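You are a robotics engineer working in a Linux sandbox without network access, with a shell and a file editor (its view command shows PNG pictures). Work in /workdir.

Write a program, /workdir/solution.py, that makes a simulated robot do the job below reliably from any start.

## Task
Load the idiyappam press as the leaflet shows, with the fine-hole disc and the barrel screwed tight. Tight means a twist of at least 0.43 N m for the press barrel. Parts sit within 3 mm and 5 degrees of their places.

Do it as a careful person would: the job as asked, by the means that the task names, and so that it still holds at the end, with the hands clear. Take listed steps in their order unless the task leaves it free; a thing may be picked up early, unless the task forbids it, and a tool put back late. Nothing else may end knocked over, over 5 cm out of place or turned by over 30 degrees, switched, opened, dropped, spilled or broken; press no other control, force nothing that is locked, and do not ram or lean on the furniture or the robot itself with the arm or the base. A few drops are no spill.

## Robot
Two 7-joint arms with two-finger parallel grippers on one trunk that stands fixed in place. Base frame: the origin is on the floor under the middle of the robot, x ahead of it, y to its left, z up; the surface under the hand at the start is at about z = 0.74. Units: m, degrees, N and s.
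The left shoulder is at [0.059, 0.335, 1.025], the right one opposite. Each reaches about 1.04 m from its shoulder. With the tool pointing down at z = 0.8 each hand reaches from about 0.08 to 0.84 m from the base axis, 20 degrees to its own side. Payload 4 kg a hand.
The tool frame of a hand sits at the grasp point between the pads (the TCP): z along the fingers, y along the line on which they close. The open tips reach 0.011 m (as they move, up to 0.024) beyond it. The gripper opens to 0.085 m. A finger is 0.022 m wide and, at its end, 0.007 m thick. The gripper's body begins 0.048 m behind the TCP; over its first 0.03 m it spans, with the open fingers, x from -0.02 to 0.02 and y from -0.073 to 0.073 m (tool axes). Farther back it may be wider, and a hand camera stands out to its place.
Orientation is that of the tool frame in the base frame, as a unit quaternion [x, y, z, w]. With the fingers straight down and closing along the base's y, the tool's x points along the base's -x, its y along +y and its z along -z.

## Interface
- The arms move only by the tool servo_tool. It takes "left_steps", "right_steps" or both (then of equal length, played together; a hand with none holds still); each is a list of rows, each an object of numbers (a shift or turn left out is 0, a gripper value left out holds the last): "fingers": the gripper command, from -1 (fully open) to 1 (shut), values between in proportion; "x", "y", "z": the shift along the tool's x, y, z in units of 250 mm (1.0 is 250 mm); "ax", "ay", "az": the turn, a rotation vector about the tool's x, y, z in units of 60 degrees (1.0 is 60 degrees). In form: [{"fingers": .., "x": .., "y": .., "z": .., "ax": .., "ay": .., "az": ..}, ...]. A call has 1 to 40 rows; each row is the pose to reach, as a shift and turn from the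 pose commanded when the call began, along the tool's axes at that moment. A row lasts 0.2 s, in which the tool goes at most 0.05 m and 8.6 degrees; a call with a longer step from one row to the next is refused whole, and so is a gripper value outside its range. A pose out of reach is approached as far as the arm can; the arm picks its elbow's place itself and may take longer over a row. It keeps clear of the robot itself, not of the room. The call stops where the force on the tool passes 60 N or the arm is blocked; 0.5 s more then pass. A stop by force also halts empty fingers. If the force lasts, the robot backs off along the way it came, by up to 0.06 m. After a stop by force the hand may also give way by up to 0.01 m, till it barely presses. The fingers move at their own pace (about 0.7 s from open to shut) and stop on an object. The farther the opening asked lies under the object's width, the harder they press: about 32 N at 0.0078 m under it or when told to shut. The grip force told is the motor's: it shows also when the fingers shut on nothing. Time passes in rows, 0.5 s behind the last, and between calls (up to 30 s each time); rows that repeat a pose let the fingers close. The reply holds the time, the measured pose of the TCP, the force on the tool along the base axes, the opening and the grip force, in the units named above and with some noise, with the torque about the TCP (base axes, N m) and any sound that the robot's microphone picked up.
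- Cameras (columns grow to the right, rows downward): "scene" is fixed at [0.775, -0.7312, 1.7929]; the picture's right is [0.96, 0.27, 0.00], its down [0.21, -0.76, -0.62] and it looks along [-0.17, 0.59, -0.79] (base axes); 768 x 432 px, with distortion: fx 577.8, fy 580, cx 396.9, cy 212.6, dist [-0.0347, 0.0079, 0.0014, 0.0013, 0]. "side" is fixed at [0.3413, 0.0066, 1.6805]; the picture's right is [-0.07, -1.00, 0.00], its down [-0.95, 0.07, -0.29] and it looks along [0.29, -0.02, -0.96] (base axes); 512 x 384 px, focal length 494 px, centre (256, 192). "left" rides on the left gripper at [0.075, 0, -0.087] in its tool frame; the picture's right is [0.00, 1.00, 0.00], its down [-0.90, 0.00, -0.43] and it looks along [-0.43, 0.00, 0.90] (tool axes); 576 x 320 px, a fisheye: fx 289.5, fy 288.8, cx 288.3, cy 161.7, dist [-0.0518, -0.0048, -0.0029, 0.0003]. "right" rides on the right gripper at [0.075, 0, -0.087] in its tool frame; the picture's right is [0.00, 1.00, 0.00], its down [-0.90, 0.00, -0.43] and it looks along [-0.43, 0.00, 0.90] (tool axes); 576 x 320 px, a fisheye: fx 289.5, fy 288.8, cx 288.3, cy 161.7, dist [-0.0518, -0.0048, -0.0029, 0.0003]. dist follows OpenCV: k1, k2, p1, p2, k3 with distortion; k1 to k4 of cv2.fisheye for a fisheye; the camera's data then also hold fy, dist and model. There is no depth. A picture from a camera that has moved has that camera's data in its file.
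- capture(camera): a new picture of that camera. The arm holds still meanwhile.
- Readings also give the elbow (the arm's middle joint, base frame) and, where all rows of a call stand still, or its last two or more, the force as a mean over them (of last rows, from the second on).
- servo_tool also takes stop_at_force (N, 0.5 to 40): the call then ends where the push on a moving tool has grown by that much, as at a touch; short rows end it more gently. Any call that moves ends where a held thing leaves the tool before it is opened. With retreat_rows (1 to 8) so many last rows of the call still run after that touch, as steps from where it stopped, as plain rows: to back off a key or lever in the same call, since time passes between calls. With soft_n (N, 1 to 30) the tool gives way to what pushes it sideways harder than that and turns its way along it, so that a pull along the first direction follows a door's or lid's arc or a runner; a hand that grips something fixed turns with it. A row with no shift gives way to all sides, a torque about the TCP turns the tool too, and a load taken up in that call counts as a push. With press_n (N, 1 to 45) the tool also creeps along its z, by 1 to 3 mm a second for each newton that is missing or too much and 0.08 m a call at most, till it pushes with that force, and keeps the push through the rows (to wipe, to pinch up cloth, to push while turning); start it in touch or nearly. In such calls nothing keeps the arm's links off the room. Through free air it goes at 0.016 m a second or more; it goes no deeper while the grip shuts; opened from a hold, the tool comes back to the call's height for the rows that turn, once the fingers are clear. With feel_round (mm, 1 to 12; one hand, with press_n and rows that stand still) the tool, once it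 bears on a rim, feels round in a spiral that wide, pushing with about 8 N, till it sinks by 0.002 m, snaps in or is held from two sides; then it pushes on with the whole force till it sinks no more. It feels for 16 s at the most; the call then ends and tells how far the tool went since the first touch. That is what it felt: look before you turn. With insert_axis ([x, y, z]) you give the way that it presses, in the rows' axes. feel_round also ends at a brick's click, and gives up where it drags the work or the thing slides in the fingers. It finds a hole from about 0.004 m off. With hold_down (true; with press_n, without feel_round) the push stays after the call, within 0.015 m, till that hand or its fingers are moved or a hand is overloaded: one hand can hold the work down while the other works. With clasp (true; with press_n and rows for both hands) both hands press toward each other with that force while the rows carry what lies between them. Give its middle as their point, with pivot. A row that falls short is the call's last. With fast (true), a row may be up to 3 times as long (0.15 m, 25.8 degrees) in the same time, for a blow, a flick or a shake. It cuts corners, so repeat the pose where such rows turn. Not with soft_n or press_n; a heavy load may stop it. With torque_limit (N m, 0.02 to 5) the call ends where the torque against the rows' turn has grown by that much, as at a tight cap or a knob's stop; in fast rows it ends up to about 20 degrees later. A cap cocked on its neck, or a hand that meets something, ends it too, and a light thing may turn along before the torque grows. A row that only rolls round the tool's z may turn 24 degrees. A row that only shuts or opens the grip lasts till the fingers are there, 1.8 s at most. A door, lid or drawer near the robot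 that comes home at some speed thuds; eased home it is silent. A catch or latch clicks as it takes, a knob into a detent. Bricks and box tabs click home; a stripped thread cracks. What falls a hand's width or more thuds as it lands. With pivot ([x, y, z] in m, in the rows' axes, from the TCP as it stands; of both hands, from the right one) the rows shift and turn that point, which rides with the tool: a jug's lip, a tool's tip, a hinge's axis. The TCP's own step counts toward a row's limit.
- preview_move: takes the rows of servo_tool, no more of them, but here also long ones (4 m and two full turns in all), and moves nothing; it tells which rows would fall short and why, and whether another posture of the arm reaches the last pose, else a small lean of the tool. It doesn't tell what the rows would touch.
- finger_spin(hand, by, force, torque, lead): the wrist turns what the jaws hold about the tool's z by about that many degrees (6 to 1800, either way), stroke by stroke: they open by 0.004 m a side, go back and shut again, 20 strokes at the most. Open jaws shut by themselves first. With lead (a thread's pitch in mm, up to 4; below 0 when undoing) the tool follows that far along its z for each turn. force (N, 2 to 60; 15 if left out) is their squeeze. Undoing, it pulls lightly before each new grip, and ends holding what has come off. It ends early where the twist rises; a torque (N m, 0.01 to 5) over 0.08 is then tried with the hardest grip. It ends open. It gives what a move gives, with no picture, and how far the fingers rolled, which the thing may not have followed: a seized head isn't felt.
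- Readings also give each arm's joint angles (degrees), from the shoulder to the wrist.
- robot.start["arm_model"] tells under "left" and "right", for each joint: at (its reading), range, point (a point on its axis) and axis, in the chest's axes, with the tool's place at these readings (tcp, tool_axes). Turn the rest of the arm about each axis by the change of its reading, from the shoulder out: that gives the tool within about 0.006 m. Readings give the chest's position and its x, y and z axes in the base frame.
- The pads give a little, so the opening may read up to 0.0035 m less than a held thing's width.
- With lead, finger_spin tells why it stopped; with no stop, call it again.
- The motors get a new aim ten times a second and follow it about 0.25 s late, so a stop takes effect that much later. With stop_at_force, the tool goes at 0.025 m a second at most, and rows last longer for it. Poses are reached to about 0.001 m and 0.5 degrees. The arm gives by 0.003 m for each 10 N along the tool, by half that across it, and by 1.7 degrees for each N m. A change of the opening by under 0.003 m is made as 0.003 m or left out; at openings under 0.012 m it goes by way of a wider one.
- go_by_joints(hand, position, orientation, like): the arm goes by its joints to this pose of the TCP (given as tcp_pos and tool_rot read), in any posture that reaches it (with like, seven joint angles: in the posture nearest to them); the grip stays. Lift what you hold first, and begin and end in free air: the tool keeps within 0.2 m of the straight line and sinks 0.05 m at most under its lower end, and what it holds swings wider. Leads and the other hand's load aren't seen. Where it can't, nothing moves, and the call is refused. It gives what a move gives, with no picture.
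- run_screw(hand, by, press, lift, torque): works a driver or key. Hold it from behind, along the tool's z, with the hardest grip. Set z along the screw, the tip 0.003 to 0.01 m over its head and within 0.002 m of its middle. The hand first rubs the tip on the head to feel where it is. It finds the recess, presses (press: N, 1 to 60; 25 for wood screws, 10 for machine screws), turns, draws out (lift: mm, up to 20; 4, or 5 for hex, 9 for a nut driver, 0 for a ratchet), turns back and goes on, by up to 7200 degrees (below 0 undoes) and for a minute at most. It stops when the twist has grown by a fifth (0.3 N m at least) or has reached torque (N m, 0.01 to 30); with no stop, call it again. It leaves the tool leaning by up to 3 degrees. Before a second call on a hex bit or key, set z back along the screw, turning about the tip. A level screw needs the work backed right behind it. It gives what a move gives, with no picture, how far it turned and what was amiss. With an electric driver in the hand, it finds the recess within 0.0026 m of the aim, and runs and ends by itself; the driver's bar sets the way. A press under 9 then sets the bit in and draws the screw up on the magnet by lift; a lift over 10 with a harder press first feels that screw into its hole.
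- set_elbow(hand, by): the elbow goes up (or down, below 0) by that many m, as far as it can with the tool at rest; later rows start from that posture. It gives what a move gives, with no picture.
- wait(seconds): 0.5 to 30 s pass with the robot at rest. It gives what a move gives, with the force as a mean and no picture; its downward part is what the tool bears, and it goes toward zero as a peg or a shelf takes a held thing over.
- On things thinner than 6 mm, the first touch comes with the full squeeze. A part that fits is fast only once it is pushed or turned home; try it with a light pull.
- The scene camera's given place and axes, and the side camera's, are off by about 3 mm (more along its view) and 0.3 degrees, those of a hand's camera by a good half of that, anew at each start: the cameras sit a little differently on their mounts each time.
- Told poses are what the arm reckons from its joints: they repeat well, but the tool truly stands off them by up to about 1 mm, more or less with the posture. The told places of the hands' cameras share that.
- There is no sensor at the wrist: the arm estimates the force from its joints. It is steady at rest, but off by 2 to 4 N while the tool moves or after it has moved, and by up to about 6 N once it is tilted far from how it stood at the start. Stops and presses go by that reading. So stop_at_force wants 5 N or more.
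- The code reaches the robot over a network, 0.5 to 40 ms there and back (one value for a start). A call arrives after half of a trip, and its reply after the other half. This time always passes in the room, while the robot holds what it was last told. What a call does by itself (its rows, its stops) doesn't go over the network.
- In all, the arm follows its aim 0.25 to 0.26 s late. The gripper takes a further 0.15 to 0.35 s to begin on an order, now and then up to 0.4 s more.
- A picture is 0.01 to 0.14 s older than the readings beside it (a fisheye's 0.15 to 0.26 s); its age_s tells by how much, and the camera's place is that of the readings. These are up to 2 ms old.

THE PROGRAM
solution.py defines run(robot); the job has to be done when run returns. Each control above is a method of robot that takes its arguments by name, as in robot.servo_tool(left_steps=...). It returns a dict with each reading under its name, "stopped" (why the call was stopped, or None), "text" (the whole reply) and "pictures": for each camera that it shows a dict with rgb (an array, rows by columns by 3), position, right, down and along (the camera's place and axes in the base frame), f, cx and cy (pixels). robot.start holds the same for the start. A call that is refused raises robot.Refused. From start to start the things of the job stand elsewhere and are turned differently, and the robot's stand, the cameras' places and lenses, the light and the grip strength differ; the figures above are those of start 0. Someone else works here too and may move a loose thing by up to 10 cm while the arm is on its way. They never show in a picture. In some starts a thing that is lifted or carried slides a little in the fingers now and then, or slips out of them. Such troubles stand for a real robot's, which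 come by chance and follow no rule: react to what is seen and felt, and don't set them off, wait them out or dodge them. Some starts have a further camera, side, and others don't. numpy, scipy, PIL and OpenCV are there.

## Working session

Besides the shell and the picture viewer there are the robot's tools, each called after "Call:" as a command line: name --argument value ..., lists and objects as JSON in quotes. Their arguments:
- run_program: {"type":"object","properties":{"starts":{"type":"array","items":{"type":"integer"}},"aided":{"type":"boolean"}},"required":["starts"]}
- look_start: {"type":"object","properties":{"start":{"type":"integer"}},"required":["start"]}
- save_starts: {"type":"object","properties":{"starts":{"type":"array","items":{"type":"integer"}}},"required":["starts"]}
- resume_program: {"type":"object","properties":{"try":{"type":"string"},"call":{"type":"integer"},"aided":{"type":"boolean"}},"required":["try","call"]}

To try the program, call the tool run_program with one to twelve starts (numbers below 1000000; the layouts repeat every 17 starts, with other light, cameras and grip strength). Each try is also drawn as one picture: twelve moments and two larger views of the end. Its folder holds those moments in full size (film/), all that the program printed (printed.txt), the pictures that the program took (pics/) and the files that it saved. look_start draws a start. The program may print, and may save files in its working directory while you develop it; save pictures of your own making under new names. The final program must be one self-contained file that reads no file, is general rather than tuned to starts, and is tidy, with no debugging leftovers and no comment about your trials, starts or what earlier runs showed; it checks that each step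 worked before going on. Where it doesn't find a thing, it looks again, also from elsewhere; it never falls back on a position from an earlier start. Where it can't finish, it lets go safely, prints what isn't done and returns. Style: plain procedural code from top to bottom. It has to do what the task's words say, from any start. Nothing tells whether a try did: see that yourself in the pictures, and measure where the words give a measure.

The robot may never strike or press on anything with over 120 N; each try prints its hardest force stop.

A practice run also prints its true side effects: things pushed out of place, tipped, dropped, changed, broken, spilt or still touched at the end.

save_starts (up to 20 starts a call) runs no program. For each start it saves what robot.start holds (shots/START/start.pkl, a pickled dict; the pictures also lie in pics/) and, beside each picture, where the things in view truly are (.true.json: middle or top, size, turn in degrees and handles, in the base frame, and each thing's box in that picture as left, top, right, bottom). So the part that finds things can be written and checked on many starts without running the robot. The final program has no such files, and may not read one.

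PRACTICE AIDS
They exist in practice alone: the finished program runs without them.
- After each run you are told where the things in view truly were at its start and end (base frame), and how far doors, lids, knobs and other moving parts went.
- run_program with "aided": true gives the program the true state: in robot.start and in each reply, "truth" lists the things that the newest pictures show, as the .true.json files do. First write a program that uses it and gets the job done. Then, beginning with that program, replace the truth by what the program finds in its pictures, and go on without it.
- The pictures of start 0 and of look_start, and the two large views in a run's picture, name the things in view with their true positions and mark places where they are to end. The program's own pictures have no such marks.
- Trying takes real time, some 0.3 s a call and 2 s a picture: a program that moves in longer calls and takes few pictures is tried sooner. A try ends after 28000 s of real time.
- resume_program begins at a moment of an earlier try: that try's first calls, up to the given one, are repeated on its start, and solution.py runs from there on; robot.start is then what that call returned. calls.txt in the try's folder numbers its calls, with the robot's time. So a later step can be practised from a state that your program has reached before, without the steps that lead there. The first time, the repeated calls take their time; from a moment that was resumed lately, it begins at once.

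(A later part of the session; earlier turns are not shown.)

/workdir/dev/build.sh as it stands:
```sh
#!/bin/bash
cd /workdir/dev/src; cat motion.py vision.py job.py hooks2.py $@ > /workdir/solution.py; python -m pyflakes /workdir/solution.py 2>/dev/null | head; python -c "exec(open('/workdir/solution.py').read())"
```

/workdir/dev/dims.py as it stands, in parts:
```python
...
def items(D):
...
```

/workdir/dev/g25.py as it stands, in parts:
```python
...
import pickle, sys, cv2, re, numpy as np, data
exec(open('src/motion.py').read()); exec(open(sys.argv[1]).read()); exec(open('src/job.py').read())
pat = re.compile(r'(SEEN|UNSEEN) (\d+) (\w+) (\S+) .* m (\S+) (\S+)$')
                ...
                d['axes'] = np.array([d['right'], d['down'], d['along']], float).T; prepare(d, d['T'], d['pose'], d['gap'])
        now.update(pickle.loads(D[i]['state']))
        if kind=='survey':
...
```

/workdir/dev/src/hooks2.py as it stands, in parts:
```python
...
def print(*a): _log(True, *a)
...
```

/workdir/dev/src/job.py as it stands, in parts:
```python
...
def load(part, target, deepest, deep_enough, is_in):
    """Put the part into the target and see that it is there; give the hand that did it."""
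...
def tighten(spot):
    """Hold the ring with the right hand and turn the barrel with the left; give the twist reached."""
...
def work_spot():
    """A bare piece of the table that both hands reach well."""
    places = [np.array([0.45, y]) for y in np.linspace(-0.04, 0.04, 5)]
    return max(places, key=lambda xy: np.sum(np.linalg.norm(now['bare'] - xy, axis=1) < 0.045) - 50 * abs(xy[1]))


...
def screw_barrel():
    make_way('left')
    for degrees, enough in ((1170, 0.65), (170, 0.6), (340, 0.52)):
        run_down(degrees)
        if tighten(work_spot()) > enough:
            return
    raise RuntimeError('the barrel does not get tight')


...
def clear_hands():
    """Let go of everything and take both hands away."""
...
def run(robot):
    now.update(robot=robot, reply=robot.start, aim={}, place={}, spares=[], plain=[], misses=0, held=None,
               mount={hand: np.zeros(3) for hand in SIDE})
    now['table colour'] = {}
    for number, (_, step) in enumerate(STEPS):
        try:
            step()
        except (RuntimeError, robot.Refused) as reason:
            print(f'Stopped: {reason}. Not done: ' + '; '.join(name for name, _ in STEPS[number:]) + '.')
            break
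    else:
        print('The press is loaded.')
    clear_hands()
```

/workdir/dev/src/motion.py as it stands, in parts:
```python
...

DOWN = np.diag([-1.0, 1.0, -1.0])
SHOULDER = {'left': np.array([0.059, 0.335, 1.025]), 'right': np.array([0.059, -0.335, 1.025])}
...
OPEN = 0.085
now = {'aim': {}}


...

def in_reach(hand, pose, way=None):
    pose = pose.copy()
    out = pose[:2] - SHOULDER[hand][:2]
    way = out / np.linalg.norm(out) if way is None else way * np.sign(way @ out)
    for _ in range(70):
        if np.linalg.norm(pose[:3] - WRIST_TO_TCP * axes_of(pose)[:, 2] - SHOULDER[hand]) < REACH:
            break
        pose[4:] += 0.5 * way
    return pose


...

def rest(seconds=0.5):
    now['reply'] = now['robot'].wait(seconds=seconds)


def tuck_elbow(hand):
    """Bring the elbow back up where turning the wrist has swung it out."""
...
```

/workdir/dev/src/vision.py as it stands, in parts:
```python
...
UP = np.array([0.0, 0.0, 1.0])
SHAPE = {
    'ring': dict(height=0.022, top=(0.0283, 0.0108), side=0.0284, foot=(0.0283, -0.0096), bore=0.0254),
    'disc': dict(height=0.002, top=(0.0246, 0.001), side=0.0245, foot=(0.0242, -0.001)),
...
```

```bash
cd /workdir && grep -l "stand_up" runs/*/full.txt | tr '\n' ' '; echo; grep -h "call .* stand_up" runs/04[4-9]*/full.txt runs/05*/full.txt | cut -c1-100 | head -30
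```

```text
runs/040_start100/full.txt runs/040_start107/full.txt runs/040_start109/full.txt runs/040_start110/full.txt runs/041_start111/full.txt runs/041_start112/full.txt runs/041_start113/full.txt runs/041_start114/full.txt runs/041_start115/full.txt runs/041_start116/full.txt runs/042_start111/full.txt runs/046_start111/full.txt runs/046_start113/full.txt runs/046_start114/full.txt runs/046_start115/full.txt runs/046_start117/full.txt runs/046_start118/full.txt runs/048_start115/full.txt runs/048_start130/full.txt runs/048_start131/full.txt runs/048_start133/full.txt runs/048_start134/full.txt runs/048_start135/full.txt runs/050_start137/full.txt 
 236.9 call 184 stand_up right dough from pick<experiment
 431.2 call 350 stand_up right plunger from pick<experiment
 161.1 call 135 stand_up right dough from pick<experiment
 371.8 call 306 stand_up right plunger from pick<experiment
 155.0 call 128 stand_up right dough from pick<experiment
 289.6 call 235 stand_up left barrel from pick<experiment
 404.1 call 301 stand_up right plunger from pick<experiment
 177.2 call 141 stand_up right dough from pick<experiment
 296.3 call 230 stand_up left barrel from pick<experiment
 414.4 call 319 stand_up right plunger from pick<experiment
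 181.8 call 148 stand_up right dough from pick<experiment
 398.9 call 299 stand_up right plunger from pick<experiment
 156.3 call 123 stand_up right dough from pick<experiment
 289.3 call 227 stand_up left barrel from pick<experiment
 396.2 call 304 stand_up right plunger from pick<experiment
 169.4 call 146 stand_up right dough from pick<experiment
 226.5 call 191 stand_up right dough from pick<experiment
 286.0 call 237 stand_up right dough from pick<experiment
 343.9 call 282 stand_up right dough from pick<experiment
 402.0 call 328 stand_up right dough from pick<experiment
 525.8 call 421 stand_up left barrel from pick<experiment
 643.5 call 508 stand_up right plunger from pick<experiment
 234.7 call 193 stand_up right dough from pick<experiment
 539.2 call 396 stand_up right plunger from pick<experiment
 172.8 call 147 stand_up right dough from pick<experiment
 306.4 call 247 stand_up left barrel from pick<experiment
 425.8 call 336 stand_up right plunger from pick<experiment
 206.8 call 163 stand_up right dough from pick<experiment
 337.6 call 271 stand_up left barrel from pick<experiment
 445.1 call 353 stand_up right plunger from pick<experiment
```

```bash
cd /workdir/dev && sed -i "s/        now.update(pickle.loads(D\[i\]\['state'\]))/        now.update(plain=[],misses=0); now.update(pickle.loads(D[i]['state']))/" g25.py && (timeout 570 python g25.py src/vision_057.py /tmp/ro.pkl '048*' '046_start11[1345]' &  timeout 570 python g25.py src/vision.py /tmp/rn.pkl '048*' '046_start11[1345]'; wait); python - <<'E'
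import pickle, numpy as np
A,B=(pickle.load(open('/tmp/%s.pkl'%n,'rb')) for n in ('ro','rn'))
for a,b in zip(A,B):
    if a['true']>45 or a['ok']!=b['ok']: print(a['run'],a['i'],a['part'],a['kind'],a['true'],a['ok'],b['ok'],'%.2f %.2f'%(a['m'],b['m']),np.round(a['err'],1),np.round(b['err'],1))
E
```

```text
048_start115 64 barrel hunt 90 True True 0.82 0.78 [-0.6  1.4 -0.4] [-0.3  1.9 -0.7]
048_start115 65 barrel find 90 True True 0.79 0.83 [-1.4  1.2  2.5] [-1.   1.5  2.3]
048_start115 66 barrel pick 90 True True 0.78 0.81 [-1.4  1.1  0.6] [-1.3  1.1  0.6]
048_start115 84 plunger hunt 96 True True 1.00 1.00 [-0.6  1.4 -6.1] [-1.3  1.3 -4.1]
048_start115 85 plunger find 96 True True 1.00 0.92 [-2.6  0.5 -4. ] [-2.6  0.8 -3.6]
048_start115 86 plunger pick 96 True True 0.97 0.97 [-3.3  0.8 -1.6] [-3.   0.9  0.6]
048_start130 68 barrel hunt 99 True True 0.74 0.74 [ 2.1 -2.1 -4.7] [ 0.3 -1.1 -3.8]
048_start130 69 barrel find 99 False False 0.17 0.10 [-3.3  2.  -3. ] [-3.3  2.  -3. ]
048_start130 71 barrel hunt 99 True True 0.71 0.77 [-0.7 -1.7 -3. ] [ 0. -2. -5.]
048_start130 72 barrel find 99 True True 0.65 0.75 [-0.2 -0.6 -0.3] [-0.3 -0.6 -0.4]
048_start130 74 barrel hunt 99 False True 0.70 0.77 [-0.5 -2.  -4.2] [-0.5 -1.5 -2.4]
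048_start130 75 barrel hunt 99 False True 0.68 0.75 [-0.5 -2.  -4.2] [-0.1 -1.8 -4.5]
048_start130 76 barrel hunt 99 True True 0.69 0.72 [-0.3 -0.4 -2.8] [ 0.  -0.4 -4.7]
048_start130 77 barrel find 99 True True 0.64 0.74 [ 0.2  0.1 -0.7] [ 0.   0.  -1.1]
048_start130 79 barrel hunt 99 True True 0.70 0.79 [-0.9 -1.4 -1.5] [-0.1 -2.  -3.8]
048_start130 80 barrel find 99 True True 0.60 0.66 [-0.2 -0.7 -0.5] [-0.5 -0.1 -0.7]
048_start130 82 barrel hunt 99 True True 0.71 0.78 [-0.5 -1.5 -1.5] [ 0.  -1.7 -3.5]
048_start130 92 plunger hunt 90 True True 0.95 0.99 [ 0.7  2.2 -4.2] [ 1.6  1.  -3. ]
048_start130 93 plunger find 90 True True 1.00 0.95 [ 1.3  2.7 -5.3] [ 4.3  0.3 -0.5]
048_start130 94 plunger pick 90 True True 0.94 0.95 [ 1.6  3.  -1. ] [1.4 2.8 1.1]
048_start131 51 barrel hunt 90 True True 0.93 0.94 [ 2.5 -0.5 -1.9] [ 2.9 -0.1 -2.5]
048_start131 52 barrel find 90 True True 1.00 1.00 [ 3.2 -0.9  0.3] [ 3.4 -0.7  0.3]
048_start131 53 barrel pick 90 True True 0.92 0.92 [ 2.8 -0.7 -2.6] [ 2.4 -0.6 -1.7]
048_start131 73 plunger hunt 82 True True 0.98 0.99 [ 1.   2.3 -4.7] [-0.5  1.9 -4.1]
048_start131 74 plunger find 82 True True 1.00 0.92 [-0.7  3.2 -9.6] [4.2 5.3 0.9]
048_start131 75 plunger pick 82 True True 0.77 0.67 [-1.1  2.6 -7. ] [-1.3  2.9 -8.8]
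048_start133 63 barrel hunt 90 True True 0.97 0.97 [-2.2  1.3  2.7] [-1.6  1.4  1.2]
048_start133 64 barrel find 90 True True 0.95 0.79 [-0.1  0.5  2. ] [ 0.2 -0.3  2.1]
048_start133 65 barrel pick 90 True True 0.95 0.96 [-0.6  1.2 -0.3] [-0.4  1.1  0.2]
048_start133 81 plunger hunt 90 True True 1.00 0.98 [-1.2  2.7 -6.8] [-1.5  2.7 -5.8]
048_start133 82 plunger find 90 True True 1.00 1.00 [-3.4  1.7 -5.3] [-3.4  2.  -2.2]
048_start133 83 plunger pick 90 True True 0.92 0.93 [-3.8  2.1 -2.4] [-3.7  1.9 -0.1]
048_start134 61 barrel hunt 90 True True 0.98 0.98 [-1.2  1.7 -1.7] [-1.   1.4 -2.1]
048_start134 62 barrel find 90 True True 0.98 0.98 [-0.7  0.8  1.6] [-0.8  0.5  1.1]
048_start134 63 barrel pick 90 True True 0.91 0.92 [-0.6  0.7 -1. ] [-0.6  0.7 -1. ]
048_start134 82 plunger hunt 90 True True 1.00 1.00 [-0.3  2.8 -7.9] [-1.2  2.5 -6.1]
048_start134 83 plunger find 90 True True 1.00 0.88 [-2.7  1.4 -6.3] [-2.7  1.6 -5.5]
048_start134 84 plunger pick 90 True True 0.77 0.93 [-2.3  2.6 -4.5] [-2.5  2.6  0.9]
048_start135 55 barrel hunt 90 True True 0.94 0.94 [-0.2  1.7 -2.4] [-0.1  1.9 -2.4]
048_start135 56 barrel find 90 True True 0.97 0.98 [0.  1.3 1.6] [0.1 1.4 1.2]
048_start135 57 barrel pick 90 True True 0.94 0.94 [-0.   1.3 -0.1] [-0.1  1.2  0. ]
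048_start135 77 plunger hunt 97 True True 1.00 1.00 [-1.1  1.9 -7.9] [-1.6  1.6 -7.2]
048_start135 78 plunger find 97 True True 0.84 0.66 [-2.   1.5 -4.1] [-1.9  1.7 -4. ]
048_start135 79 plunger pick 97 True True 0.85 0.97 [-2.6  1.5 -4. ] [-2.5  1.7  1.1]
048_start135 81 plunger hunt 97 True True 1.00 0.99 [-0.8  1.6 -9.4] [-1.9  0.6 -8.4]
048_start135 82 plunger find 97 True True 0.95 0.72 [-4.1  0.3 -5.6] [-8.8 -4.7 -8.8]
048_start135 83 plunger pick 97 True True 0.98 0.93 [-2.9  2.4 -2.6] [-3.2  2.  -0.6]
046_start111 65 barrel find 8 True False 0.70 0.60 [-0.7  5.8 -5.1] [ 0.3  5.  -6.5]
046_start111 88 plunger hunt 83 True True 0.92 0.92 [ 0.7  1.6 -4.6] [ 0.2  1.7 -3. ]
046_start111 89 plunger find 83 False False 0.24 0.22 [-0.7 -1.7 -3.9] [-0.7 -1.7 -3.9]
046_start111 90 plunger pick 83 True True 0.87 0.76 [ -1.7  -0.5 -10.3] [-1.6 -0.3 -9.7]
046_start113 78 plunger hunt 90 True True 0.96 0.95 [ 2.9  1.  -5.4] [ 3.5  1.1 -4. ]
046_start113 79 plunger find 90 True True 0.99 0.89 [ 1.6  1.8 -6.3] [ 1.8  2.  -5.7]
046_start113 80 plunger pick 90 True True 0.97 0.93 [ 1.3  2.5 -2.6] [1.5 2.3 0.6]
046_start114 57 barrel hunt 90 True True 0.94 0.93 [1.2 0.1 4.4] [-0.3 -0.9  3.3]
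046_start114 58 barrel find 90 False False 0.43 0.35 [-0.6  1.2  3.5] [-0.6  1.2  3.5]
046_start114 59 barrel pick 90 False False 0.74 0.56 [1.4 0.6 5. ] [1.4 0.6 5. ]
046_start114 61 barrel hunt 180 False False 0.21 0.19 [-2.  -4.   0.5] [-2.  -4.   0.5]
046_start114 62 barrel hunt 180 False False 0.25 0.22 [-2.  -4.   0.5] [-2.  -4.   0.5]
046_start114 63 barrel hunt 180 False False 0.26 0.23 [-2.  -4.   0.5] [-2.  -4.   0.5]
046_start114 64 barrel hunt 180 False False 0.15 0.14 [-2.  -4.   0.5] [-2.  -4.   0.5]
046_start114 65 barrel hunt 180 False False 0.26 0.23 [-2.  -4.   0.5] [-2.  -4.   0.5]
046_start114 75 plunger hunt 90 True True 1.00 0.99 [ 1.1  2.1 -3.3] [ 0.6  1.9 -2.9]
046_start114 76 plunger find 90 True True 1.00 0.78 [-0.8  1.9 -5.3] [-0.7  1.7 -5.5]
046_start114 77 plunger pick 90 True True 0.97 0.97 [-0.3  3.  -1.2] [-0.3  2.7  3.3]
046_start115 50 barrel hunt 90 True True 0.97 0.99 [-2.   0.3  0.7] [-1.1  0.2 -0.3]
046_start115 51 barrel find 90 True True 1.00 1.00 [-0.8  0.   1.9] [-0.4 -0.4  1. ]
046_start115 52 barrel pick 90 True True 0.92 0.93 [-1.3  0.2 -1.7] [-1.3  0.4 -1. ]
046_start115 72 plunger hunt 90 True True 1.00 0.91 [ 1.9  0.8 -5.4] [ 1.8  0.9 -5.7]
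046_start115 73 plunger find 90 True True 1.00 0.97 [ 1.4  1.5 -5.5] [ 1.5  1.6 -2.6]
046_start115 74 plunger pick 90 True True 0.95 0.95 [ 1.3  2.3 -1.1] [1.3 2.1 1. ]
```

```bash
cd /workdir/dev && cp src/motion.py src/motion_057.py && python - <<'E'
import re
def doc(s, name, text):
    m = re.search(r'^def %s\(.*\):\n' % name, s, re.M); assert m, name
    assert not s[m.end():].lstrip().startswith('"""'), name
    return s[:m.end()] + '    """%s"""\n' % text + s[m.end():]

s=open('src/motion.py').read()
s='''"""Load the idiyappam press: ring, fine-hole disc, barrel screwed tight, dough, plunger in line with the handles.

The parts are found by fitting their outlines in the hand cameras' pictures.
A pose is (x, y, z, yaw, lean toward x, lean toward y) of the TCP, in m and degrees; all angles 0 means fingers down.
A part's place is its middle and its axes, z along its length and x along its handles.
"""
import cv2
import numpy as np
from scipy.spatial.transform import Rotation

# What the program knows at the moment: the last reply, the hands' aims, the parts' places and what is held.
now = {}


# ---------------------------------------------------------------- moving the hands

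''' + s[s.index('DOWN = np.diag'):].replace("now = {'aim': {}}\n", "")
for n,t in dict(
    nearest='The angle, give or take whole periods, that lies nearest to the wanted one.',
    measured="The hand's pose as the readings have it.",
    tip_length='How far the fingertips reach beyond the TCP at this opening.',
    in_reach='The pose, with the fingers leaning outward just as far as the arm needs to get there.',
    play='Play the poses as the rows of one call; tell whether it ran to its end.',
    glide='Go to the goal in a straight line; tell whether nothing stopped the hand.',
    move='Glide to the goal and correct until the readings agree; tell whether the hand is there.',
    fingers='Ask for this opening; give the one reached.').items():
    s=doc(s,n,t)
s=s.replace('''def rest(seconds=0.5):
    now['reply'] = now['robot'].wait(seconds=seconds)


''','')
s=s.replace("def in_reach(hand, pose, way=None):","def in_reach(hand, pose):").replace("    way = out / np.linalg.norm(out) if way is None else way * np.sign(way @ out)\n","").replace("pose[4:] += 0.5 * way","pose[4:] += 0.5 * out / np.linalg.norm(out)")
open('src/motion.py','w').write(s)

s=open('src/vision.py').read()
s='''

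# ---------------------------------------------------------------- outlines in pictures
'''+s
s=s.replace("SHAPE = {\n","# Radii and heights about each part's middle; the press is the barrel with the ring on its foot.\nSHAPE = {\n")
for n,t in dict(
    project='The column and row at which the fisheye shows these points.',
    prepare='Add to the picture how golden, white and light each pixel is beside the table, and whether it is clear of the fingers.',
    end_edge="The rim of a cylinder's end, as points, tangents, outward directions and the kind of edge that the eye sees.",
    side_edges="The two lines at which a cylinder's side passes out of the eye's sight.",
    outline="The part's edges as the eye sees them: points, directions across them, kinds and distances.",
    match="How well the part's outline at each of these places agrees with the pictures, 1 at best.",
    face_fits="Tell the barrel's dark mouth from the plunger's bright top.",
    fine_holes='How strongly small dark dots show all round the face of a disc.',
    search='Likely places of the part within reach of a point, the best first.',
    slack='How far a fit may shift (m) and turn (degrees) a part along and about the axes of the frame.',
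    fit='Shift and turn the part until its outline lies on the edges in the pictures.').items():
    s=doc(s,n,t)
open('src/vision.py','w').write(s)

s=open('src/job.py').read()
s='\n'+s if not s.startswith('\n\n') else s
old="""        if tighten(work_spot()) > enough:
            return
"""
new="""        twist = tighten(work_spot())
        if twist > enough:
            print(f'The barrel is tight, at a twist of {twist:.2f} N m.')
            return
"""
assert old in s; s=s.replace(old,new)
for n,t in dict(
    find='Look at the part from close above; where it is not at its last place, hunt for it.',
    surface='Points spread over the part.',
    close_on='Go down and take the part; tell whether the fingers have it.',
    free_place=None).items():
    if t: s=doc(s,n,t)
open('src/job.py','w').write(s)
E
grep -n "in_reach(.*,.*,.*way\|rest(" src/job.py src/hooks2.py; cd src; cat motion.py vision.py job.py > /tmp/tidy.py; python -m pyflakes /tmp/tidy.py; awk 'length>135{print FILENAME": "FNR": "length}' /tmp/tidy.py; sed -n 1,40p /tmp/tidy.py; sed -n 135,175p /tmp/tidy.py; python - <<'E'
import ast,re
s=open('/tmp/tidy.py').read(); t=ast.parse(s)
for n in t.body:
    names=[n.name] if isinstance(n,ast.FunctionDef) else [x.id for tt in getattr(n,'targets',[]) for x in ast.walk(tt) if isinstance(x,ast.Name)]
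    for name in names:
        if len(re.findall(r'\b%s\b'%name,s))<2: print('unused',name)
E
```

```text
src/job.py:567:    return nearest(handles_of(target) - own, 90 * SIDE[hand], 180)
src/job.py:680:        yaw = nearest(handles_of('press') - SCREW_OFFSET, 200, 180)
src/job.py:687:        yaw = nearest(handles_of('press') - SCREW_OFFSET, yaw, 180)
src/job.py:823:        askew = nearest(handles_of('press') - handles_of('plunger'), 0, 180)
src/hooks2.py:52:    return '%s err %s foot err %s yaw err %.1f tilt %.1f/%s' % (centre, np.round((centre - t['centre']) * 1000, 1), np.round((centre - axes[:, 2] * h - t['centre'])[:2] * 1000, 1), nearest(bearing(axes[:2, 0]) - t['yaw'], 0, 180) * ('handle' in SHAPE[part]), tilt, t['tilt'])
"""Load the idiyappam press: ring, fine-hole disc, barrel screwed tight, dough, plunger in line with the handles.

The parts are found by fitting their outlines in the hand cameras' pictures.
A pose is (x, y, z, yaw, lean toward x, lean toward y) of the TCP, in m and degrees; all angles 0 means fingers down.
A part's place is its middle and its axes, z along its length and x along its handles.
"""
import cv2
import numpy as np
from scipy.spatial.transform import Rotation

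# What the program knows at the moment: the last reply, the hands' aims, the parts' places and what is held.
now = {}


# ---------------------------------------------------------------- moving the hands

DOWN = np.diag([-1.0, 1.0, -1.0])
SHOULDER = {'left': np.array([0.059, 0.335, 1.025]), 'right': np.array([0.059, -0.335, 1.025])}
SIDE = {'left': 1, 'right': -1}
WRIST_TO_TCP = 0.3095
REACH = 0.722
OPEN = 0.085


def heading(degrees):
    return np.array([np.cos(np.radians(degrees)), np.sin(np.radians(degrees))])


def bearing(v):
    return np.degrees(np.arctan2(v[1], v[0]))


def nearest(angle, wanted, period=360.0):
    """The angle, give or take whole periods, that lies nearest to the wanted one."""
    return wanted + (angle - wanted + period / 2) % period - period / 2


def pose_of(xy, z, yaw, lean=(0.0, 0.0)):
    return np.array([xy[0], xy[1], z, yaw, lean[0], lean[1]], float)



def tuck_elbow(hand):
    """Bring the elbow back up where turning the wrist has swung it out."""
    out = now['aim'][hand][:2] - SHOULDER[hand][:2]
    if (reading(hand, 'elbow') - SHOULDER[hand])[:2] @ heading(bearing(out) + 90 * SIDE[hand]) > 0.08:
        now['reply'] = now['robot'].set_elbow(hand=hand, by=0.3)


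def take_posture(hand, pose, like=(-13, 31, -49, 82, 23, 79, 143)):
    now['reply'] = now['robot'].go_by_joints(
        hand=hand, position=pose[:3].tolist(), like=list(like),
        orientation=Rotation.from_matrix(axes_of(pose)).as_quat().tolist())
    now['aim'][hand] = pose.copy()
    now['aim'][hand] = measured(hand)


# ---------------------------------------------------------------- outlines in pictures

TABLE = 0.74
UP = np.array([0.0, 0.0, 1.0])
# Radii and heights about each part's middle; the press is the barrel with the ring on its foot.
SHAPE = {
    'ring': dict(height=0.022, top=(0.0283, 0.0108), side=0.0284, foot=(0.0283, -0.0096), bore=0.0254),
    'disc': dict(height=0.002, top=(0.0246, 0.001), side=0.0245, foot=(0.0242, -0.001)),
    'barrel': dict(height=0.095, top=(0.0256, 0.0475), side=0.025, foot=(0.0252, -0.045), bore=0.0225, handle=0.034, tip=0.0738),
    'dough': dict(height=0.052, top=(0.0178, 0.024), side=0.0182, foot=(0.0178, -0.022)),
    'plunger': dict(height=0.102, top=(0.0214, 0.051), side=0.0207, foot=(0.0205, -0.0503), handle=0.0399, tip=0.0715),
}
SHAPE['press'] = dict(SHAPE['barrel'], foot=(0.0283, -0.054))
HIDDEN, SHARP, FAINT = 0, 1, 2
GOLD, WHITE, LIGHT, CLEAR = 0, 1, 2, 3


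def unit(v):
    return v / (np.linalg.norm(v, axis=-1, keepdims=True) + 1e-12)


def turned(yaw):
    return Rotation.from_rotvec(np.multiply.outer(yaw, UP), degrees=True).as_matrix()
unused run
python3.13: No module named pyflakes
```

```bash
cd /workdir/dev && python - <<'E'
s=open('src/job.py').read()
old="""        print('The press is loaded.')
    clear_hands()
"""
new="""        print('The press is loaded.')
    try:
        clear_hands()
    except robot.Refused as reason:
        print(f'Stopped: {reason}. Not done: taking the hands away.')
"""
assert old in s
open('src/job.py','w').write(s.replace(old,new))
E
cat > lint.py <<'E'
import sys, symtable, builtins
s=open(sys.argv[1]).read(); g={}; exec(s,g)
def walk(t):
    for y in t.get_symbols():
        if y.is_global() and y.is_referenced() and y.get_name() not in g and not hasattr(builtins,y.get_name()): print('undefined',t.get_name(),y.get_name())
        if t.get_type()=='function' and y.is_local() and not y.is_referenced() and y.get_name()!='_' and not any(y.get_name() in [z.get_name() for z in c.get_symbols()] for c in t.get_children()): print('unused local',t.get_name(),y.get_name())
    for c in t.get_children(): walk(c)
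walk(symtable.symtable(s,'x','exec'))
E
cd src; cat motion.py vision.py job.py > /tmp/tidy.py; cd ..; python lint.py /tmp/tidy.py; grep -n -B3 -A2 "^# -----" /tmp/tidy.py | head -80; ./build.sh
```

```text
unused local colours_at v
unused local genexpr .0
unused local prepare tip
unused local prepare side
unused local prepare y
unused local prepare z
unused local genexpr .0
unused local genexpr i
unused local genexpr .0
unused local genexpr .0
unused local stances shape
unused local genexpr .0
unused local genexpr .0
unused local bare_places radius
unused local bare_places patch
unused local genexpr .0
unused local obstacles left_out
unused local genexpr .0
unused local grasp_pose middle
unused local genexpr .0
unused local genexpr .0
unused local genexpr .0
unused local still_held give
unused local route size
unused local genexpr .0
unused local genexpr .0
unused local genexpr .0
unused local stands_in hand
unused local stands_in across
unused local genexpr .0
12-now = {}
13-
14-
15:# ---------------------------------------------------------------- moving the hands
16-
17-DOWN = np.diag([-1.0, 1.0, -1.0])
--
149-    now['aim'][hand] = measured(hand)
150-
151-
152:# ---------------------------------------------------------------- outlines in pictures
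153-
154-TABLE = 0.74
--
360-    return centre, axes
361-
362-
363:# ---------------------------------------------------------------- finding the parts
364-
365-STANDING = np.eye(3)
--
543-    raise RuntimeError(f'the {hand} camera cannot be checked')
544-
545-
546:# ---------------------------------------------------------------- keeping clear of things
547-
548-GRIP = {
--
658-    return hand
659-
660-
661:# ---------------------------------------------------------------- picking and carrying
662-
663-SWING_YAW = {'left': 50, 'right': -80}
--
918-        move(hand, sideways(xy, z, yaw, lean, 0.06), 0.05)
919-
920-
921:# ---------------------------------------------------------------- putting one part into another
922-
923-def yaw_over(hand, part, target):
--
1027-    return False
1028-
1029-
1030:# ---------------------------------------------------------------- screwing the barrel down
1031-
1032-SCREW_OFFSET = 48
--
1110-    return twist
1111-
1112-
1113:# ---------------------------------------------------------------- the steps of the leaflet
1114-
1115-def work_spot():
```

Call:
run_program --starts '[1015,1016,1017,1018,1019,1020,1021,1022,1023,1024,1025,1026]' --aided true

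```text
start 1015: the program ran to its end; ended at 515 s after 361 calls; force stops 0; side effects: none; picture: runs/058_start1015/film.png
truly, at the start (base frame, m): press ring middle [0.665, -0.065, 0.751], turned -92.0 degrees; fine-hole disc middle [0.602, 0.174, 0.757], turned -103.0 degrees; dough roll middle [0.581, -0.245, 0.77], turned -74.0 degrees; press plunger middle [0.689, -0.255, 0.795], turned -74.0 degrees; press barrel middle [0.705, 0.151, 0.791], turned -103.0 degrees; slot disc middle [0.587, 0.106, 0.757], turned -103.0 degrees; star disc middle [0.618, 0.243, 0.757], turned -103.0 degrees; blue tray middle [0.656, 0.162, 0.748], turned -103.0 degrees; green tray middle [0.645, -0.268, 0.745], turned -74.0 degrees
truly, at the end (base frame, m): press ring middle [0.469, -0.024, 0.751], turned 136.0 degrees; fine-hole disc middle [0.468, -0.023, 0.745], turned 165.0 degrees; dough roll middle [0.47, -0.023, 0.772], turned -75.0 degrees; press plunger middle [0.469, -0.024, 0.849], turned -55.0 degrees; press barrel middle [0.469, -0.024, 0.794], turned 124.0 degrees; star disc middle [0.618, 0.242, 0.757], turned -103.0 degrees; green tray middle [0.645, -0.268, 0.745], turned -74.0 degrees; slot disc middle [0.587, 0.106, 0.757], turned -103.0 degrees; blue tray middle [0.656, 0.162, 0.748], turned -103.0 degrees
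TWIST 0.87
The barrel is tight, at a twist of 0.87 N m.
The press is loaded.
END 515 s, 361 calls, 90 pictures

start 1016: the program ran to its end; ended at 509 s after 370 calls; force stops 0; side effects: none; picture: runs/058_start1016/film.png
truly, at the start (base frame, m): press ring middle [0.633, -0.03, 0.751], turned -75.0 degrees; fine-hole disc middle [0.604, 0.21, 0.757], turned -94.0 degrees; dough roll middle [0.607, -0.187, 0.77], turned -99.0 degrees; press plunger middle [0.699, -0.242, 0.795], turned -99.0 degrees; press barrel middle [0.709, 0.202, 0.791], turned -94.0 degrees; green tray middle [0.655, -0.235, 0.745], turned -99.0 degrees; star disc middle [0.61, 0.28, 0.757], turned -94.0 degrees; slot disc middle [0.599, 0.14, 0.757], turned -94.0 degrees; blue tray middle [0.659, 0.206, 0.748], turned -94.0 degrees
truly, at the end (base frame, m): press ring middle [0.454, 0.0, 0.751], turned 146.0 degrees; fine-hole disc middle [0.454, 0.0, 0.745], turned 158.0 degrees; dough roll middle [0.452, 0.0, 0.772], turned -98.0 degrees; press plunger middle [0.454, 0.0, 0.849], turned -62.0 degrees; press barrel middle [0.454, 0.0, 0.794], turned 117.0 degrees; star disc middle [0.61, 0.28, 0.757], turned -94.0 degrees; slot disc middle [0.599, 0.14, 0.757], turned -94.0 degrees; green tray middle [0.655, -0.235, 0.745], turned -99.0 degrees; blue tray middle [0.659, 0.206, 0.748], turned -94.0 degrees
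TWIST 0.76
The barrel is tight, at a twist of 0.76 N m.
The press is loaded.
END 509 s, 370 calls, 93 pictures

start 1017: the program ran to its end; ended at 656 s after 466 calls; force stops 0; side effects: none; picture: runs/058_start1017/film.png
truly, at the start (base frame, m): press ring middle [0.694, 0.087, 0.751], turned -105.0 degrees; fine-hole disc middle [0.645, 0.326, 0.757], turned -97.0 degrees; dough roll middle [0.65, -0.096, 0.77], turned -81.0 degrees; press plunger middle [0.756, -0.12, 0.795], turned -81.0 degrees; press barrel middle [0.749, 0.312, 0.791], turned -97.0 degrees; slot disc middle [0.636, 0.256, 0.757], turned -97.0 degrees; star disc middle [0.654, 0.395, 0.757], turned -97.0 degrees; blue tray middle [0.7, 0.319, 0.748], turned -97.0 degrees; green tray middle [0.711, -0.127, 0.745], turned -81.0 degrees
truly, at the end (base frame, m): press ring middle [0.457, 0.0, 0.751], turned 134.0 degrees; fine-hole disc middle [0.457, 0.0, 0.745], turned 174.0 degrees; dough roll middle [0.458, 0.001, 0.772], turned -72.0 degrees; press plunger middle [0.754, -0.116, 0.765], turned -72.0 degrees; press barrel middle [0.457, 0.0, 0.794], turned 126.0 degrees; slot disc middle [0.636, 0.256, 0.757], turned -97.0 degrees; star disc middle [0.654, 0.395, 0.757], turned -97.0 degrees; blue tray middle [0.7, 0.319, 0.748], turned -97.0 degrees; green tray middle [0.721, -0.125, 0.745], turned -80.0 degrees
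  35.4 call 18 hunt left ring from pick<set_ring
TWIST 0.87
The barrel is tight, at a twist of 0.87 N m.
HELD 85 plunger False [ 0.7417 -0.1062  0.7948] err [-0.3  1.8 -1.2] foot err [0.2 3.6] yaw err 0.2 tilt 2.1/2 m 0.92 off [-0.3  0.8 56.8]
 503.8 call 350 put_down right plunger from load<load_plunger
 518.0 call 362 hunt right plunger from load<load_plunger
HELD 97 plunger False [ 0.7004 -0.0847  0.7938] err [ 0.4  0.3 -1.2] foot err [ 1.  -0.1] yaw err -0.7 tilt 0.8/0 m 0.96 off [ 0.2  0.2 56.5]
 540.3 call 383 put_down right plunger from load<load_plunger
 559.3 call 398 hunt right plunger from load<load_plunger
HELD 108 plunger False [ 0.8181 -0.1101  0.7998] err [ 1.1  0.9 -0.2] foot err [11.2  1.9] yaw err 0.0 tilt 11.5/11 m 0.85 off [-6.7  1.  50.4]
 581.9 call 414 put_down right plunger from load<load_plunger
 606.5 call 435 hunt right plunger from load<load_plunger
 619.0 call 442 hunt right plunger from find<pick<load<load_plunger
 628.3 call 448 hunt right plunger from find<pick<load<load_plunger
 636.8 call 454 hunt right plunger from find<pick<load<load_plunger
 645.3 call 460 hunt right plunger from find<pick<load<load_plunger
Stopped: the plunger cannot be made out. Not done: resting the plunger on the dough.
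END 656 s, 466 calls, 131 pictures

start 1018: the program ran to its end; ended at 375 s after 260 calls; force stops 0; side effects: none; picture: runs/058_start1018/film.png
truly, at the start (base frame, m): press ring middle [0.684, 0.081, 0.751], turned -100.0 degrees; fine-hole disc middle [0.645, 0.326, 0.757], turned -95.0 degrees; dough roll middle [0.642, -0.075, 0.77], turned -87.0 degrees; press plunger middle [0.744, -0.11, 0.795], turned -87.0 degrees; press barrel middle [0.749, 0.317, 0.791], turned -95.0 degrees; slot disc middle [0.639, 0.257, 0.757], turned -95.0 degrees; star disc middle [0.651, 0.396, 0.757], turned -95.0 degrees; blue tray middle [0.699, 0.322, 0.748], turned -95.0 degrees; green tray middle [0.699, -0.112, 0.745], turned -87.0 degrees
truly, at the end (base frame, m): press ring middle [0.462, -0.01, 0.751], turned 132.0 degrees; fine-hole disc middle [0.462, -0.01, 0.745], turned 168.0 degrees; dough roll middle [0.642, -0.075, 0.77], turned -87.0 degrees; press plunger middle [0.744, -0.11, 0.795], turned -87.0 degrees; press barrel middle [0.462, -0.01, 0.794], turned 135.0 degrees; slot disc middle [0.639, 0.256, 0.757], turned -95.0 degrees; star disc middle [0.651, 0.396, 0.757], turned -95.0 degrees; blue tray middle [0.7, 0.321, 0.748], turned -95.0 degrees; green tray middle [0.699, -0.112, 0.745], turned -87.0 degrees
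  99.2 call 74 hunt left disc from find<pick<load<load_disc
Stopped: it found no way there; nothing moved. Not done: screwing the barrel tight; putting in the dough; resting the plunger on the dough.
END 375 s, 259 calls, 70 pictures

start 1019: the program ran to its end; ended at 502 s after 349 calls; force stops 0; side effects: none; picture: runs/058_start1019/film.png
truly, at the start (base frame, m): press ring middle [0.568, 0.011, 0.751], turned -83.0 degrees; fine-hole disc middle [0.552, 0.23, 0.757], turned -87.0 degrees; dough roll middle [0.564, -0.14, 0.77], turned -93.0 degrees; press plunger middle [0.661, -0.186, 0.795], turned -93.0 degrees; press barrel middle [0.657, 0.236, 0.791], turned -87.0 degrees; slot disc middle [0.556, 0.16, 0.757], turned -87.0 degrees; star disc middle [0.549, 0.3, 0.757], turned -87.0 degrees; blue tray middle [0.607, 0.233, 0.748], turned -87.0 degrees; green tray middle [0.617, -0.183, 0.745], turned -93.0 degrees; leaflet middle [0.854, 0.028, 0.873], turned -92.0 degrees
truly, at the end (base frame, m): press ring middle [0.453, -0.006, 0.751], turned 135.0 degrees; fine-hole disc middle [0.454, -0.007, 0.745], turned 149.0 degrees; dough roll middle [0.452, -0.006, 0.772], turned -93.0 degrees; press plunger middle [0.452, -0.006, 0.849], turned -64.0 degrees; press barrel middle [0.453, -0.006, 0.794], turned 115.0 degrees; star disc middle [0.549, 0.3, 0.757], turned -87.0 degrees; slot disc middle [0.556, 0.16, 0.757], turned -87.0 degrees; blue tray middle [0.607, 0.233, 0.748], turned -87.0 degrees; green tray middle [0.617, -0.183, 0.745], turned -93.0 degrees
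TWIST 0.92
The barrel is tight, at a twist of 0.93 N m.
The press is loaded.
END 502 s, 349 calls, 84 pictures

start 1020: the program ran to its end; ended at 527 s after 385 calls; force stops 0; side effects: none; picture: runs/058_start1020/film.png
truly, at the start (base frame, m): press ring middle [0.661, 0.002, 0.751], turned -84.0 degrees; fine-hole disc middle [0.603, 0.219, 0.757], turned -95.0 degrees; dough roll middle [0.621, -0.192, 0.77], turned -91.0 degrees; press plunger middle [0.72, -0.233, 0.795], turned -91.0 degrees; press barrel middle [0.707, 0.21, 0.791], turned -95.0 degrees; star disc middle [0.609, 0.289, 0.757], turned -95.0 degrees; slot disc middle [0.597, 0.149, 0.757], turned -95.0 degrees; green tray middle [0.675, -0.233, 0.745], turned -91.0 degrees; blue tray middle [0.658, 0.214, 0.748], turned -95.0 degrees
truly, at the end (base frame, m): press ring middle [0.454, -0.003, 0.751], turned 136.0 degrees; fine-hole disc middle [0.454, -0.003, 0.745], turned 156.0 degrees; dough roll middle [0.453, -0.002, 0.772], turned -93.0 degrees; press plunger middle [0.454, -0.003, 0.849], turned -61.0 degrees; press barrel middle [0.454, -0.003, 0.794], turned 118.0 degrees; star disc middle [0.609, 0.289, 0.757], turned -95.0 degrees; slot disc middle [0.597, 0.149, 0.757], turned -95.0 degrees; blue tray middle [0.658, 0.214, 0.748], turned -95.0 degrees; green tray middle [0.675, -0.233, 0.745], turned -91.0 degrees
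  31.7 call 18 hunt left ring from pick<set_ring
TWIST 0.86
The barrel is tight, at a twist of 0.85 N m.
The press is loaded.
END 527 s, 385 calls, 97 pictures

start 1021: the program ran to its end; ended at 518 s after 364 calls; force stops 0; side effects: none; picture: runs/058_start1021/film.png
truly, at the start (base frame, m): press ring middle [0.598, -0.039, 0.751], turned -112.0 degrees; fine-hole disc middle [0.551, 0.213, 0.757], turned -95.0 degrees; dough roll middle [0.561, -0.189, 0.77], turned -102.0 degrees; press plunger middle [0.65, -0.248, 0.795], turned -102.0 degrees; press barrel middle [0.656, 0.203, 0.791], turned -95.0 degrees; green tray middle [0.606, -0.239, 0.745], turned -102.0 degrees; slot disc middle [0.545, 0.143, 0.757], turned -95.0 degrees; star disc middle [0.557, 0.282, 0.757], turned -95.0 degrees; blue tray middle [0.606, 0.208, 0.748], turned -95.0 degrees
truly, at the end (base frame, m): press ring middle [0.448, -0.007, 0.751], turned 114.0 degrees; fine-hole disc middle [0.449, -0.006, 0.745], turned 163.0 degrees; dough roll middle [0.448, -0.006, 0.772], turned -102.0 degrees; press plunger middle [0.448, -0.007, 0.849], turned -57.0 degrees; press barrel middle [0.448, -0.007, 0.794], turned 122.0 degrees; star disc middle [0.558, 0.282, 0.757], turned -95.0 degrees; slot disc middle [0.545, 0.143, 0.757], turned -95.0 degrees; green tray middle [0.606, -0.239, 0.745], turned -102.0 degrees; blue tray middle [0.606, 0.208, 0.748], turned -95.0 degrees
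TWIST 1.04
The barrel is tight, at a twist of 1.04 N m.
The press is loaded.
END 518 s, 364 calls, 89 pictures

start 1022: the program ran to its end; ended at 551 s after 401 calls; force stops 0; side effects: none; picture: runs/058_start1022/film.png
truly, at the start (base frame, m): press ring middle [0.597, 0.052, 0.751], turned -105.0 degrees; fine-hole disc middle [0.566, 0.242, 0.757], turned -91.0 degrees; dough roll middle [0.559, -0.142, 0.77], turned -92.0 degrees; press plunger middle [0.657, -0.186, 0.795], turned -92.0 degrees; press barrel middle [0.671, 0.24, 0.791], turned -91.0 degrees; star disc middle [0.567, 0.312, 0.757], turned -91.0 degrees; blue tray middle [0.621, 0.241, 0.748], turned -91.0 degrees; slot disc middle [0.564, 0.172, 0.757], turned -91.0 degrees; green tray middle [0.612, -0.185, 0.745], turned -92.0 degrees
truly, at the end (base frame, m): press ring middle [0.455, 0.0, 0.751], turned 126.0 degrees; fine-hole disc middle [0.454, 0.0, 0.745], turned 169.0 degrees; dough roll middle [0.455, 0.0, 0.772], turned -93.0 degrees; press plunger middle [0.455, -0.001, 0.849], turned -51.0 degrees; press barrel middle [0.455, 0.0, 0.794], turned 129.0 degrees; star disc middle [0.567, 0.312, 0.757], turned -91.0 degrees; slot disc middle [0.564, 0.172, 0.757], turned -91.0 degrees; blue tray middle [0.621, 0.241, 0.748], turned -91.0 degrees; green tray middle [0.612, -0.185, 0.745], turned -92.0 degrees
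  75.9 call 55 hunt right ring from find<calibrate<calibrate<check_cameras
TWIST 0.9
The barrel is tight, at a twist of 0.90 N m.
The press is loaded.
END 551 s, 401 calls, 103 pictures

start 1023: the program ran to its end; ended at 552 s after 395 calls; force stops 0; side effects: none; picture: runs/058_start1023/film.png
truly, at the start (base frame, m): press ring middle [0.652, -0.071, 0.751], turned -88.0 degrees; fine-hole disc middle [0.593, 0.16, 0.757], turned -88.0 degrees; dough roll middle [0.603, -0.259, 0.77], turned -95.0 degrees; press plunger middle [0.699, -0.308, 0.795], turned -95.0 degrees; press barrel middle [0.698, 0.163, 0.791], turned -88.0 degrees; green tray middle [0.654, -0.304, 0.745], turned -95.0 degrees; slot disc middle [0.595, 0.09, 0.757], turned -88.0 degrees; star disc middle [0.59, 0.23, 0.757], turned -88.0 degrees; blue tray middle [0.648, 0.162, 0.748], turned -88.0 degrees
truly, at the end (base frame, m): press ring middle [0.461, -0.005, 0.751], turned -43.0 degrees; fine-hole disc middle [0.461, -0.004, 0.745], turned -17.0 degrees; dough roll middle [0.459, -0.004, 0.772], turned -93.0 degrees; press plunger middle [0.46, -0.004, 0.849], turned -59.0 degrees; press barrel middle [0.461, -0.005, 0.794], turned -60.0 degrees; star disc middle [0.59, 0.23, 0.757], turned -88.0 degrees; green tray middle [0.654, -0.304, 0.745], turned -95.0 degrees; blue tray middle [0.648, 0.162, 0.748], turned -88.0 degrees; slot disc middle [0.595, 0.09, 0.757], turned -88.0 degrees
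 306.2 call 211 hunt left press from grip_barrel<run_down<screw_barrel
TWIST 0.9
The barrel is tight, at a twist of 0.90 N m.
The press is loaded.
END 552 s, 395 calls, 96 pictures

start 1024: the program ran to its end; ended at 499 s after 361 calls; force stops 0; side effects: none; picture: runs/058_start1024/film.png
truly, at the start (base frame, m): press ring middle [0.645, 0.004, 0.751], turned -89.0 degrees; fine-hole disc middle [0.602, 0.178, 0.757], turned -80.0 degrees; dough roll middle [0.603, -0.19, 0.77], turned -88.0 degrees; press plunger middle [0.704, -0.226, 0.795], turned -88.0 degrees; press barrel middle [0.705, 0.195, 0.791], turned -80.0 degrees; star disc middle [0.59, 0.247, 0.757], turned -80.0 degrees; slot disc middle [0.614, 0.109, 0.757], turned -80.0 degrees; blue tray middle [0.656, 0.187, 0.748], turned -80.0 degrees; green tray middle [0.659, -0.228, 0.745], turned -88.0 degrees; leaflet middle [0.904, -0.029, 0.873], turned -88.0 degrees
truly, at the end (base frame, m): press ring middle [0.453, 0.002, 0.751], turned 137.0 degrees; fine-hole disc middle [0.453, 0.001, 0.745], turned 164.0 degrees; dough roll middle [0.453, 0.002, 0.772], turned -95.0 degrees; press plunger middle [0.452, 0.002, 0.849], turned -55.0 degrees; press barrel middle [0.453, 0.002, 0.794], turned 124.0 degrees; star disc middle [0.59, 0.247, 0.757], turned -80.0 degrees; green tray middle [0.659, -0.228, 0.745], turned -88.0 degrees; blue tray middle [0.656, 0.187, 0.748], turned -80.0 degrees; slot disc middle [0.614, 0.109, 0.757], turned -80.0 degrees
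TWIST 0.87
The barrel is tight, at a twist of 0.87 N m.
The press is loaded.
END 499 s, 361 calls, 90 pictures

start 1025: the program ran to its end; ended at 521 s after 376 calls; force stops 0; side effects: none; picture: runs/058_start1025/film.png
truly, at the start (base frame, m): press ring middle [0.645, 0.0, 0.751], turned -82.0 degrees; fine-hole disc middle [0.596, 0.191, 0.757], turned -76.0 degrees; dough roll middle [0.612, -0.196, 0.77], turned -88.0 degrees; press plunger middle [0.714, -0.232, 0.795], turned -88.0 degrees; press barrel middle [0.698, 0.216, 0.791], turned -76.0 degrees; star disc middle [0.579, 0.259, 0.757], turned -76.0 degrees; blue tray middle [0.649, 0.204, 0.748], turned -76.0 degrees; slot disc middle [0.613, 0.123, 0.757], turned -76.0 degrees; green tray middle [0.669, -0.234, 0.745], turned -88.0 degrees
truly, at the end (base frame, m): press ring middle [0.452, -0.002, 0.751], turned 135.0 degrees; fine-hole disc middle [0.452, -0.003, 0.745], turned 161.0 degrees; dough roll middle [0.451, -0.001, 0.772], turned -96.0 degrees; press plunger middle [0.452, -0.001, 0.849], turned -60.0 degrees; press barrel middle [0.452, -0.002, 0.794], turned 118.0 degrees; star disc middle [0.579, 0.259, 0.757], turned -76.0 degrees; blue tray middle [0.649, 0.204, 0.748], turned -76.0 degrees; slot disc middle [0.613, 0.123, 0.757], turned -76.0 degrees; green tray middle [0.669, -0.234, 0.745], turned -88.0 degrees
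  36.1 call 20 hunt left ring from pick<set_ring
TWIST 0.81
The barrel is tight, at a twist of 0.81 N m.
The press is loaded.
END 521 s, 376 calls, 93 pictures

start 1026: the program ran to its end; ended at 565 s after 413 calls; force stops 0; side effects: none; picture: runs/058_start1026/film.png
truly, at the start (base frame, m): press ring middle [0.711, -0.038, 0.751], turned -109.0 degrees; fine-hole disc middle [0.649, 0.216, 0.757], turned -105.0 degrees; dough roll middle [0.668, -0.18, 0.77], turned -93.0 degrees; press plunger middle [0.765, -0.226, 0.795], turned -93.0 degrees; press barrel middle [0.751, 0.189, 0.791], turned -105.0 degrees; slot disc middle [0.631, 0.149, 0.757], turned -105.0 degrees; star disc middle [0.668, 0.284, 0.757], turned -105.0 degrees; blue tray middle [0.703, 0.202, 0.748], turned -105.0 degrees; green tray middle [0.72, -0.223, 0.745], turned -93.0 degrees
truly, at the end (base frame, m): press ring middle [0.458, -0.003, 0.751], turned 114.0 degrees; fine-hole disc middle [0.457, -0.003, 0.745], turned 160.0 degrees; dough roll middle [0.457, -0.004, 0.772], turned -93.0 degrees; press plunger middle [0.457, -0.003, 0.849], turned -60.0 degrees; press barrel middle [0.458, -0.003, 0.794], turned 119.0 degrees; star disc middle [0.668, 0.284, 0.757], turned -105.0 degrees; slot disc middle [0.631, 0.149, 0.757], turned -105.0 degrees; blue tray middle [0.703, 0.202, 0.748], turned -105.0 degrees; green tray middle [0.72, -0.223, 0.745], turned -93.0 degrees
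!39 r shift_held<carry<set_ring stopped in row 4 (right hand): the held thing left the tool; the comma []
LOST 8 ring gap 0.0467 {'centre': [0.666, -0.032, 0.751], 'tilt': 0}
  39.3 call 27 put_down right ring from set_ring
!119 l shift_held<carry<bring_over<insert stopped in row 3 (left hand): the held thing left the tool; the comman []
LOST 32 disc gap 0.044 {'centre': [0.649, 0.216, 0.757], 'tilt': 0}
 118.7 call 96 put_down left disc from load<load_disc
 121.6 call 98 hunt left disc from load<load_disc
TWIST 0.9
The barrel is tight, at a twist of 0.90 N m.
The press is loaded.
END 565 s, 413 calls, 107 pictures
```

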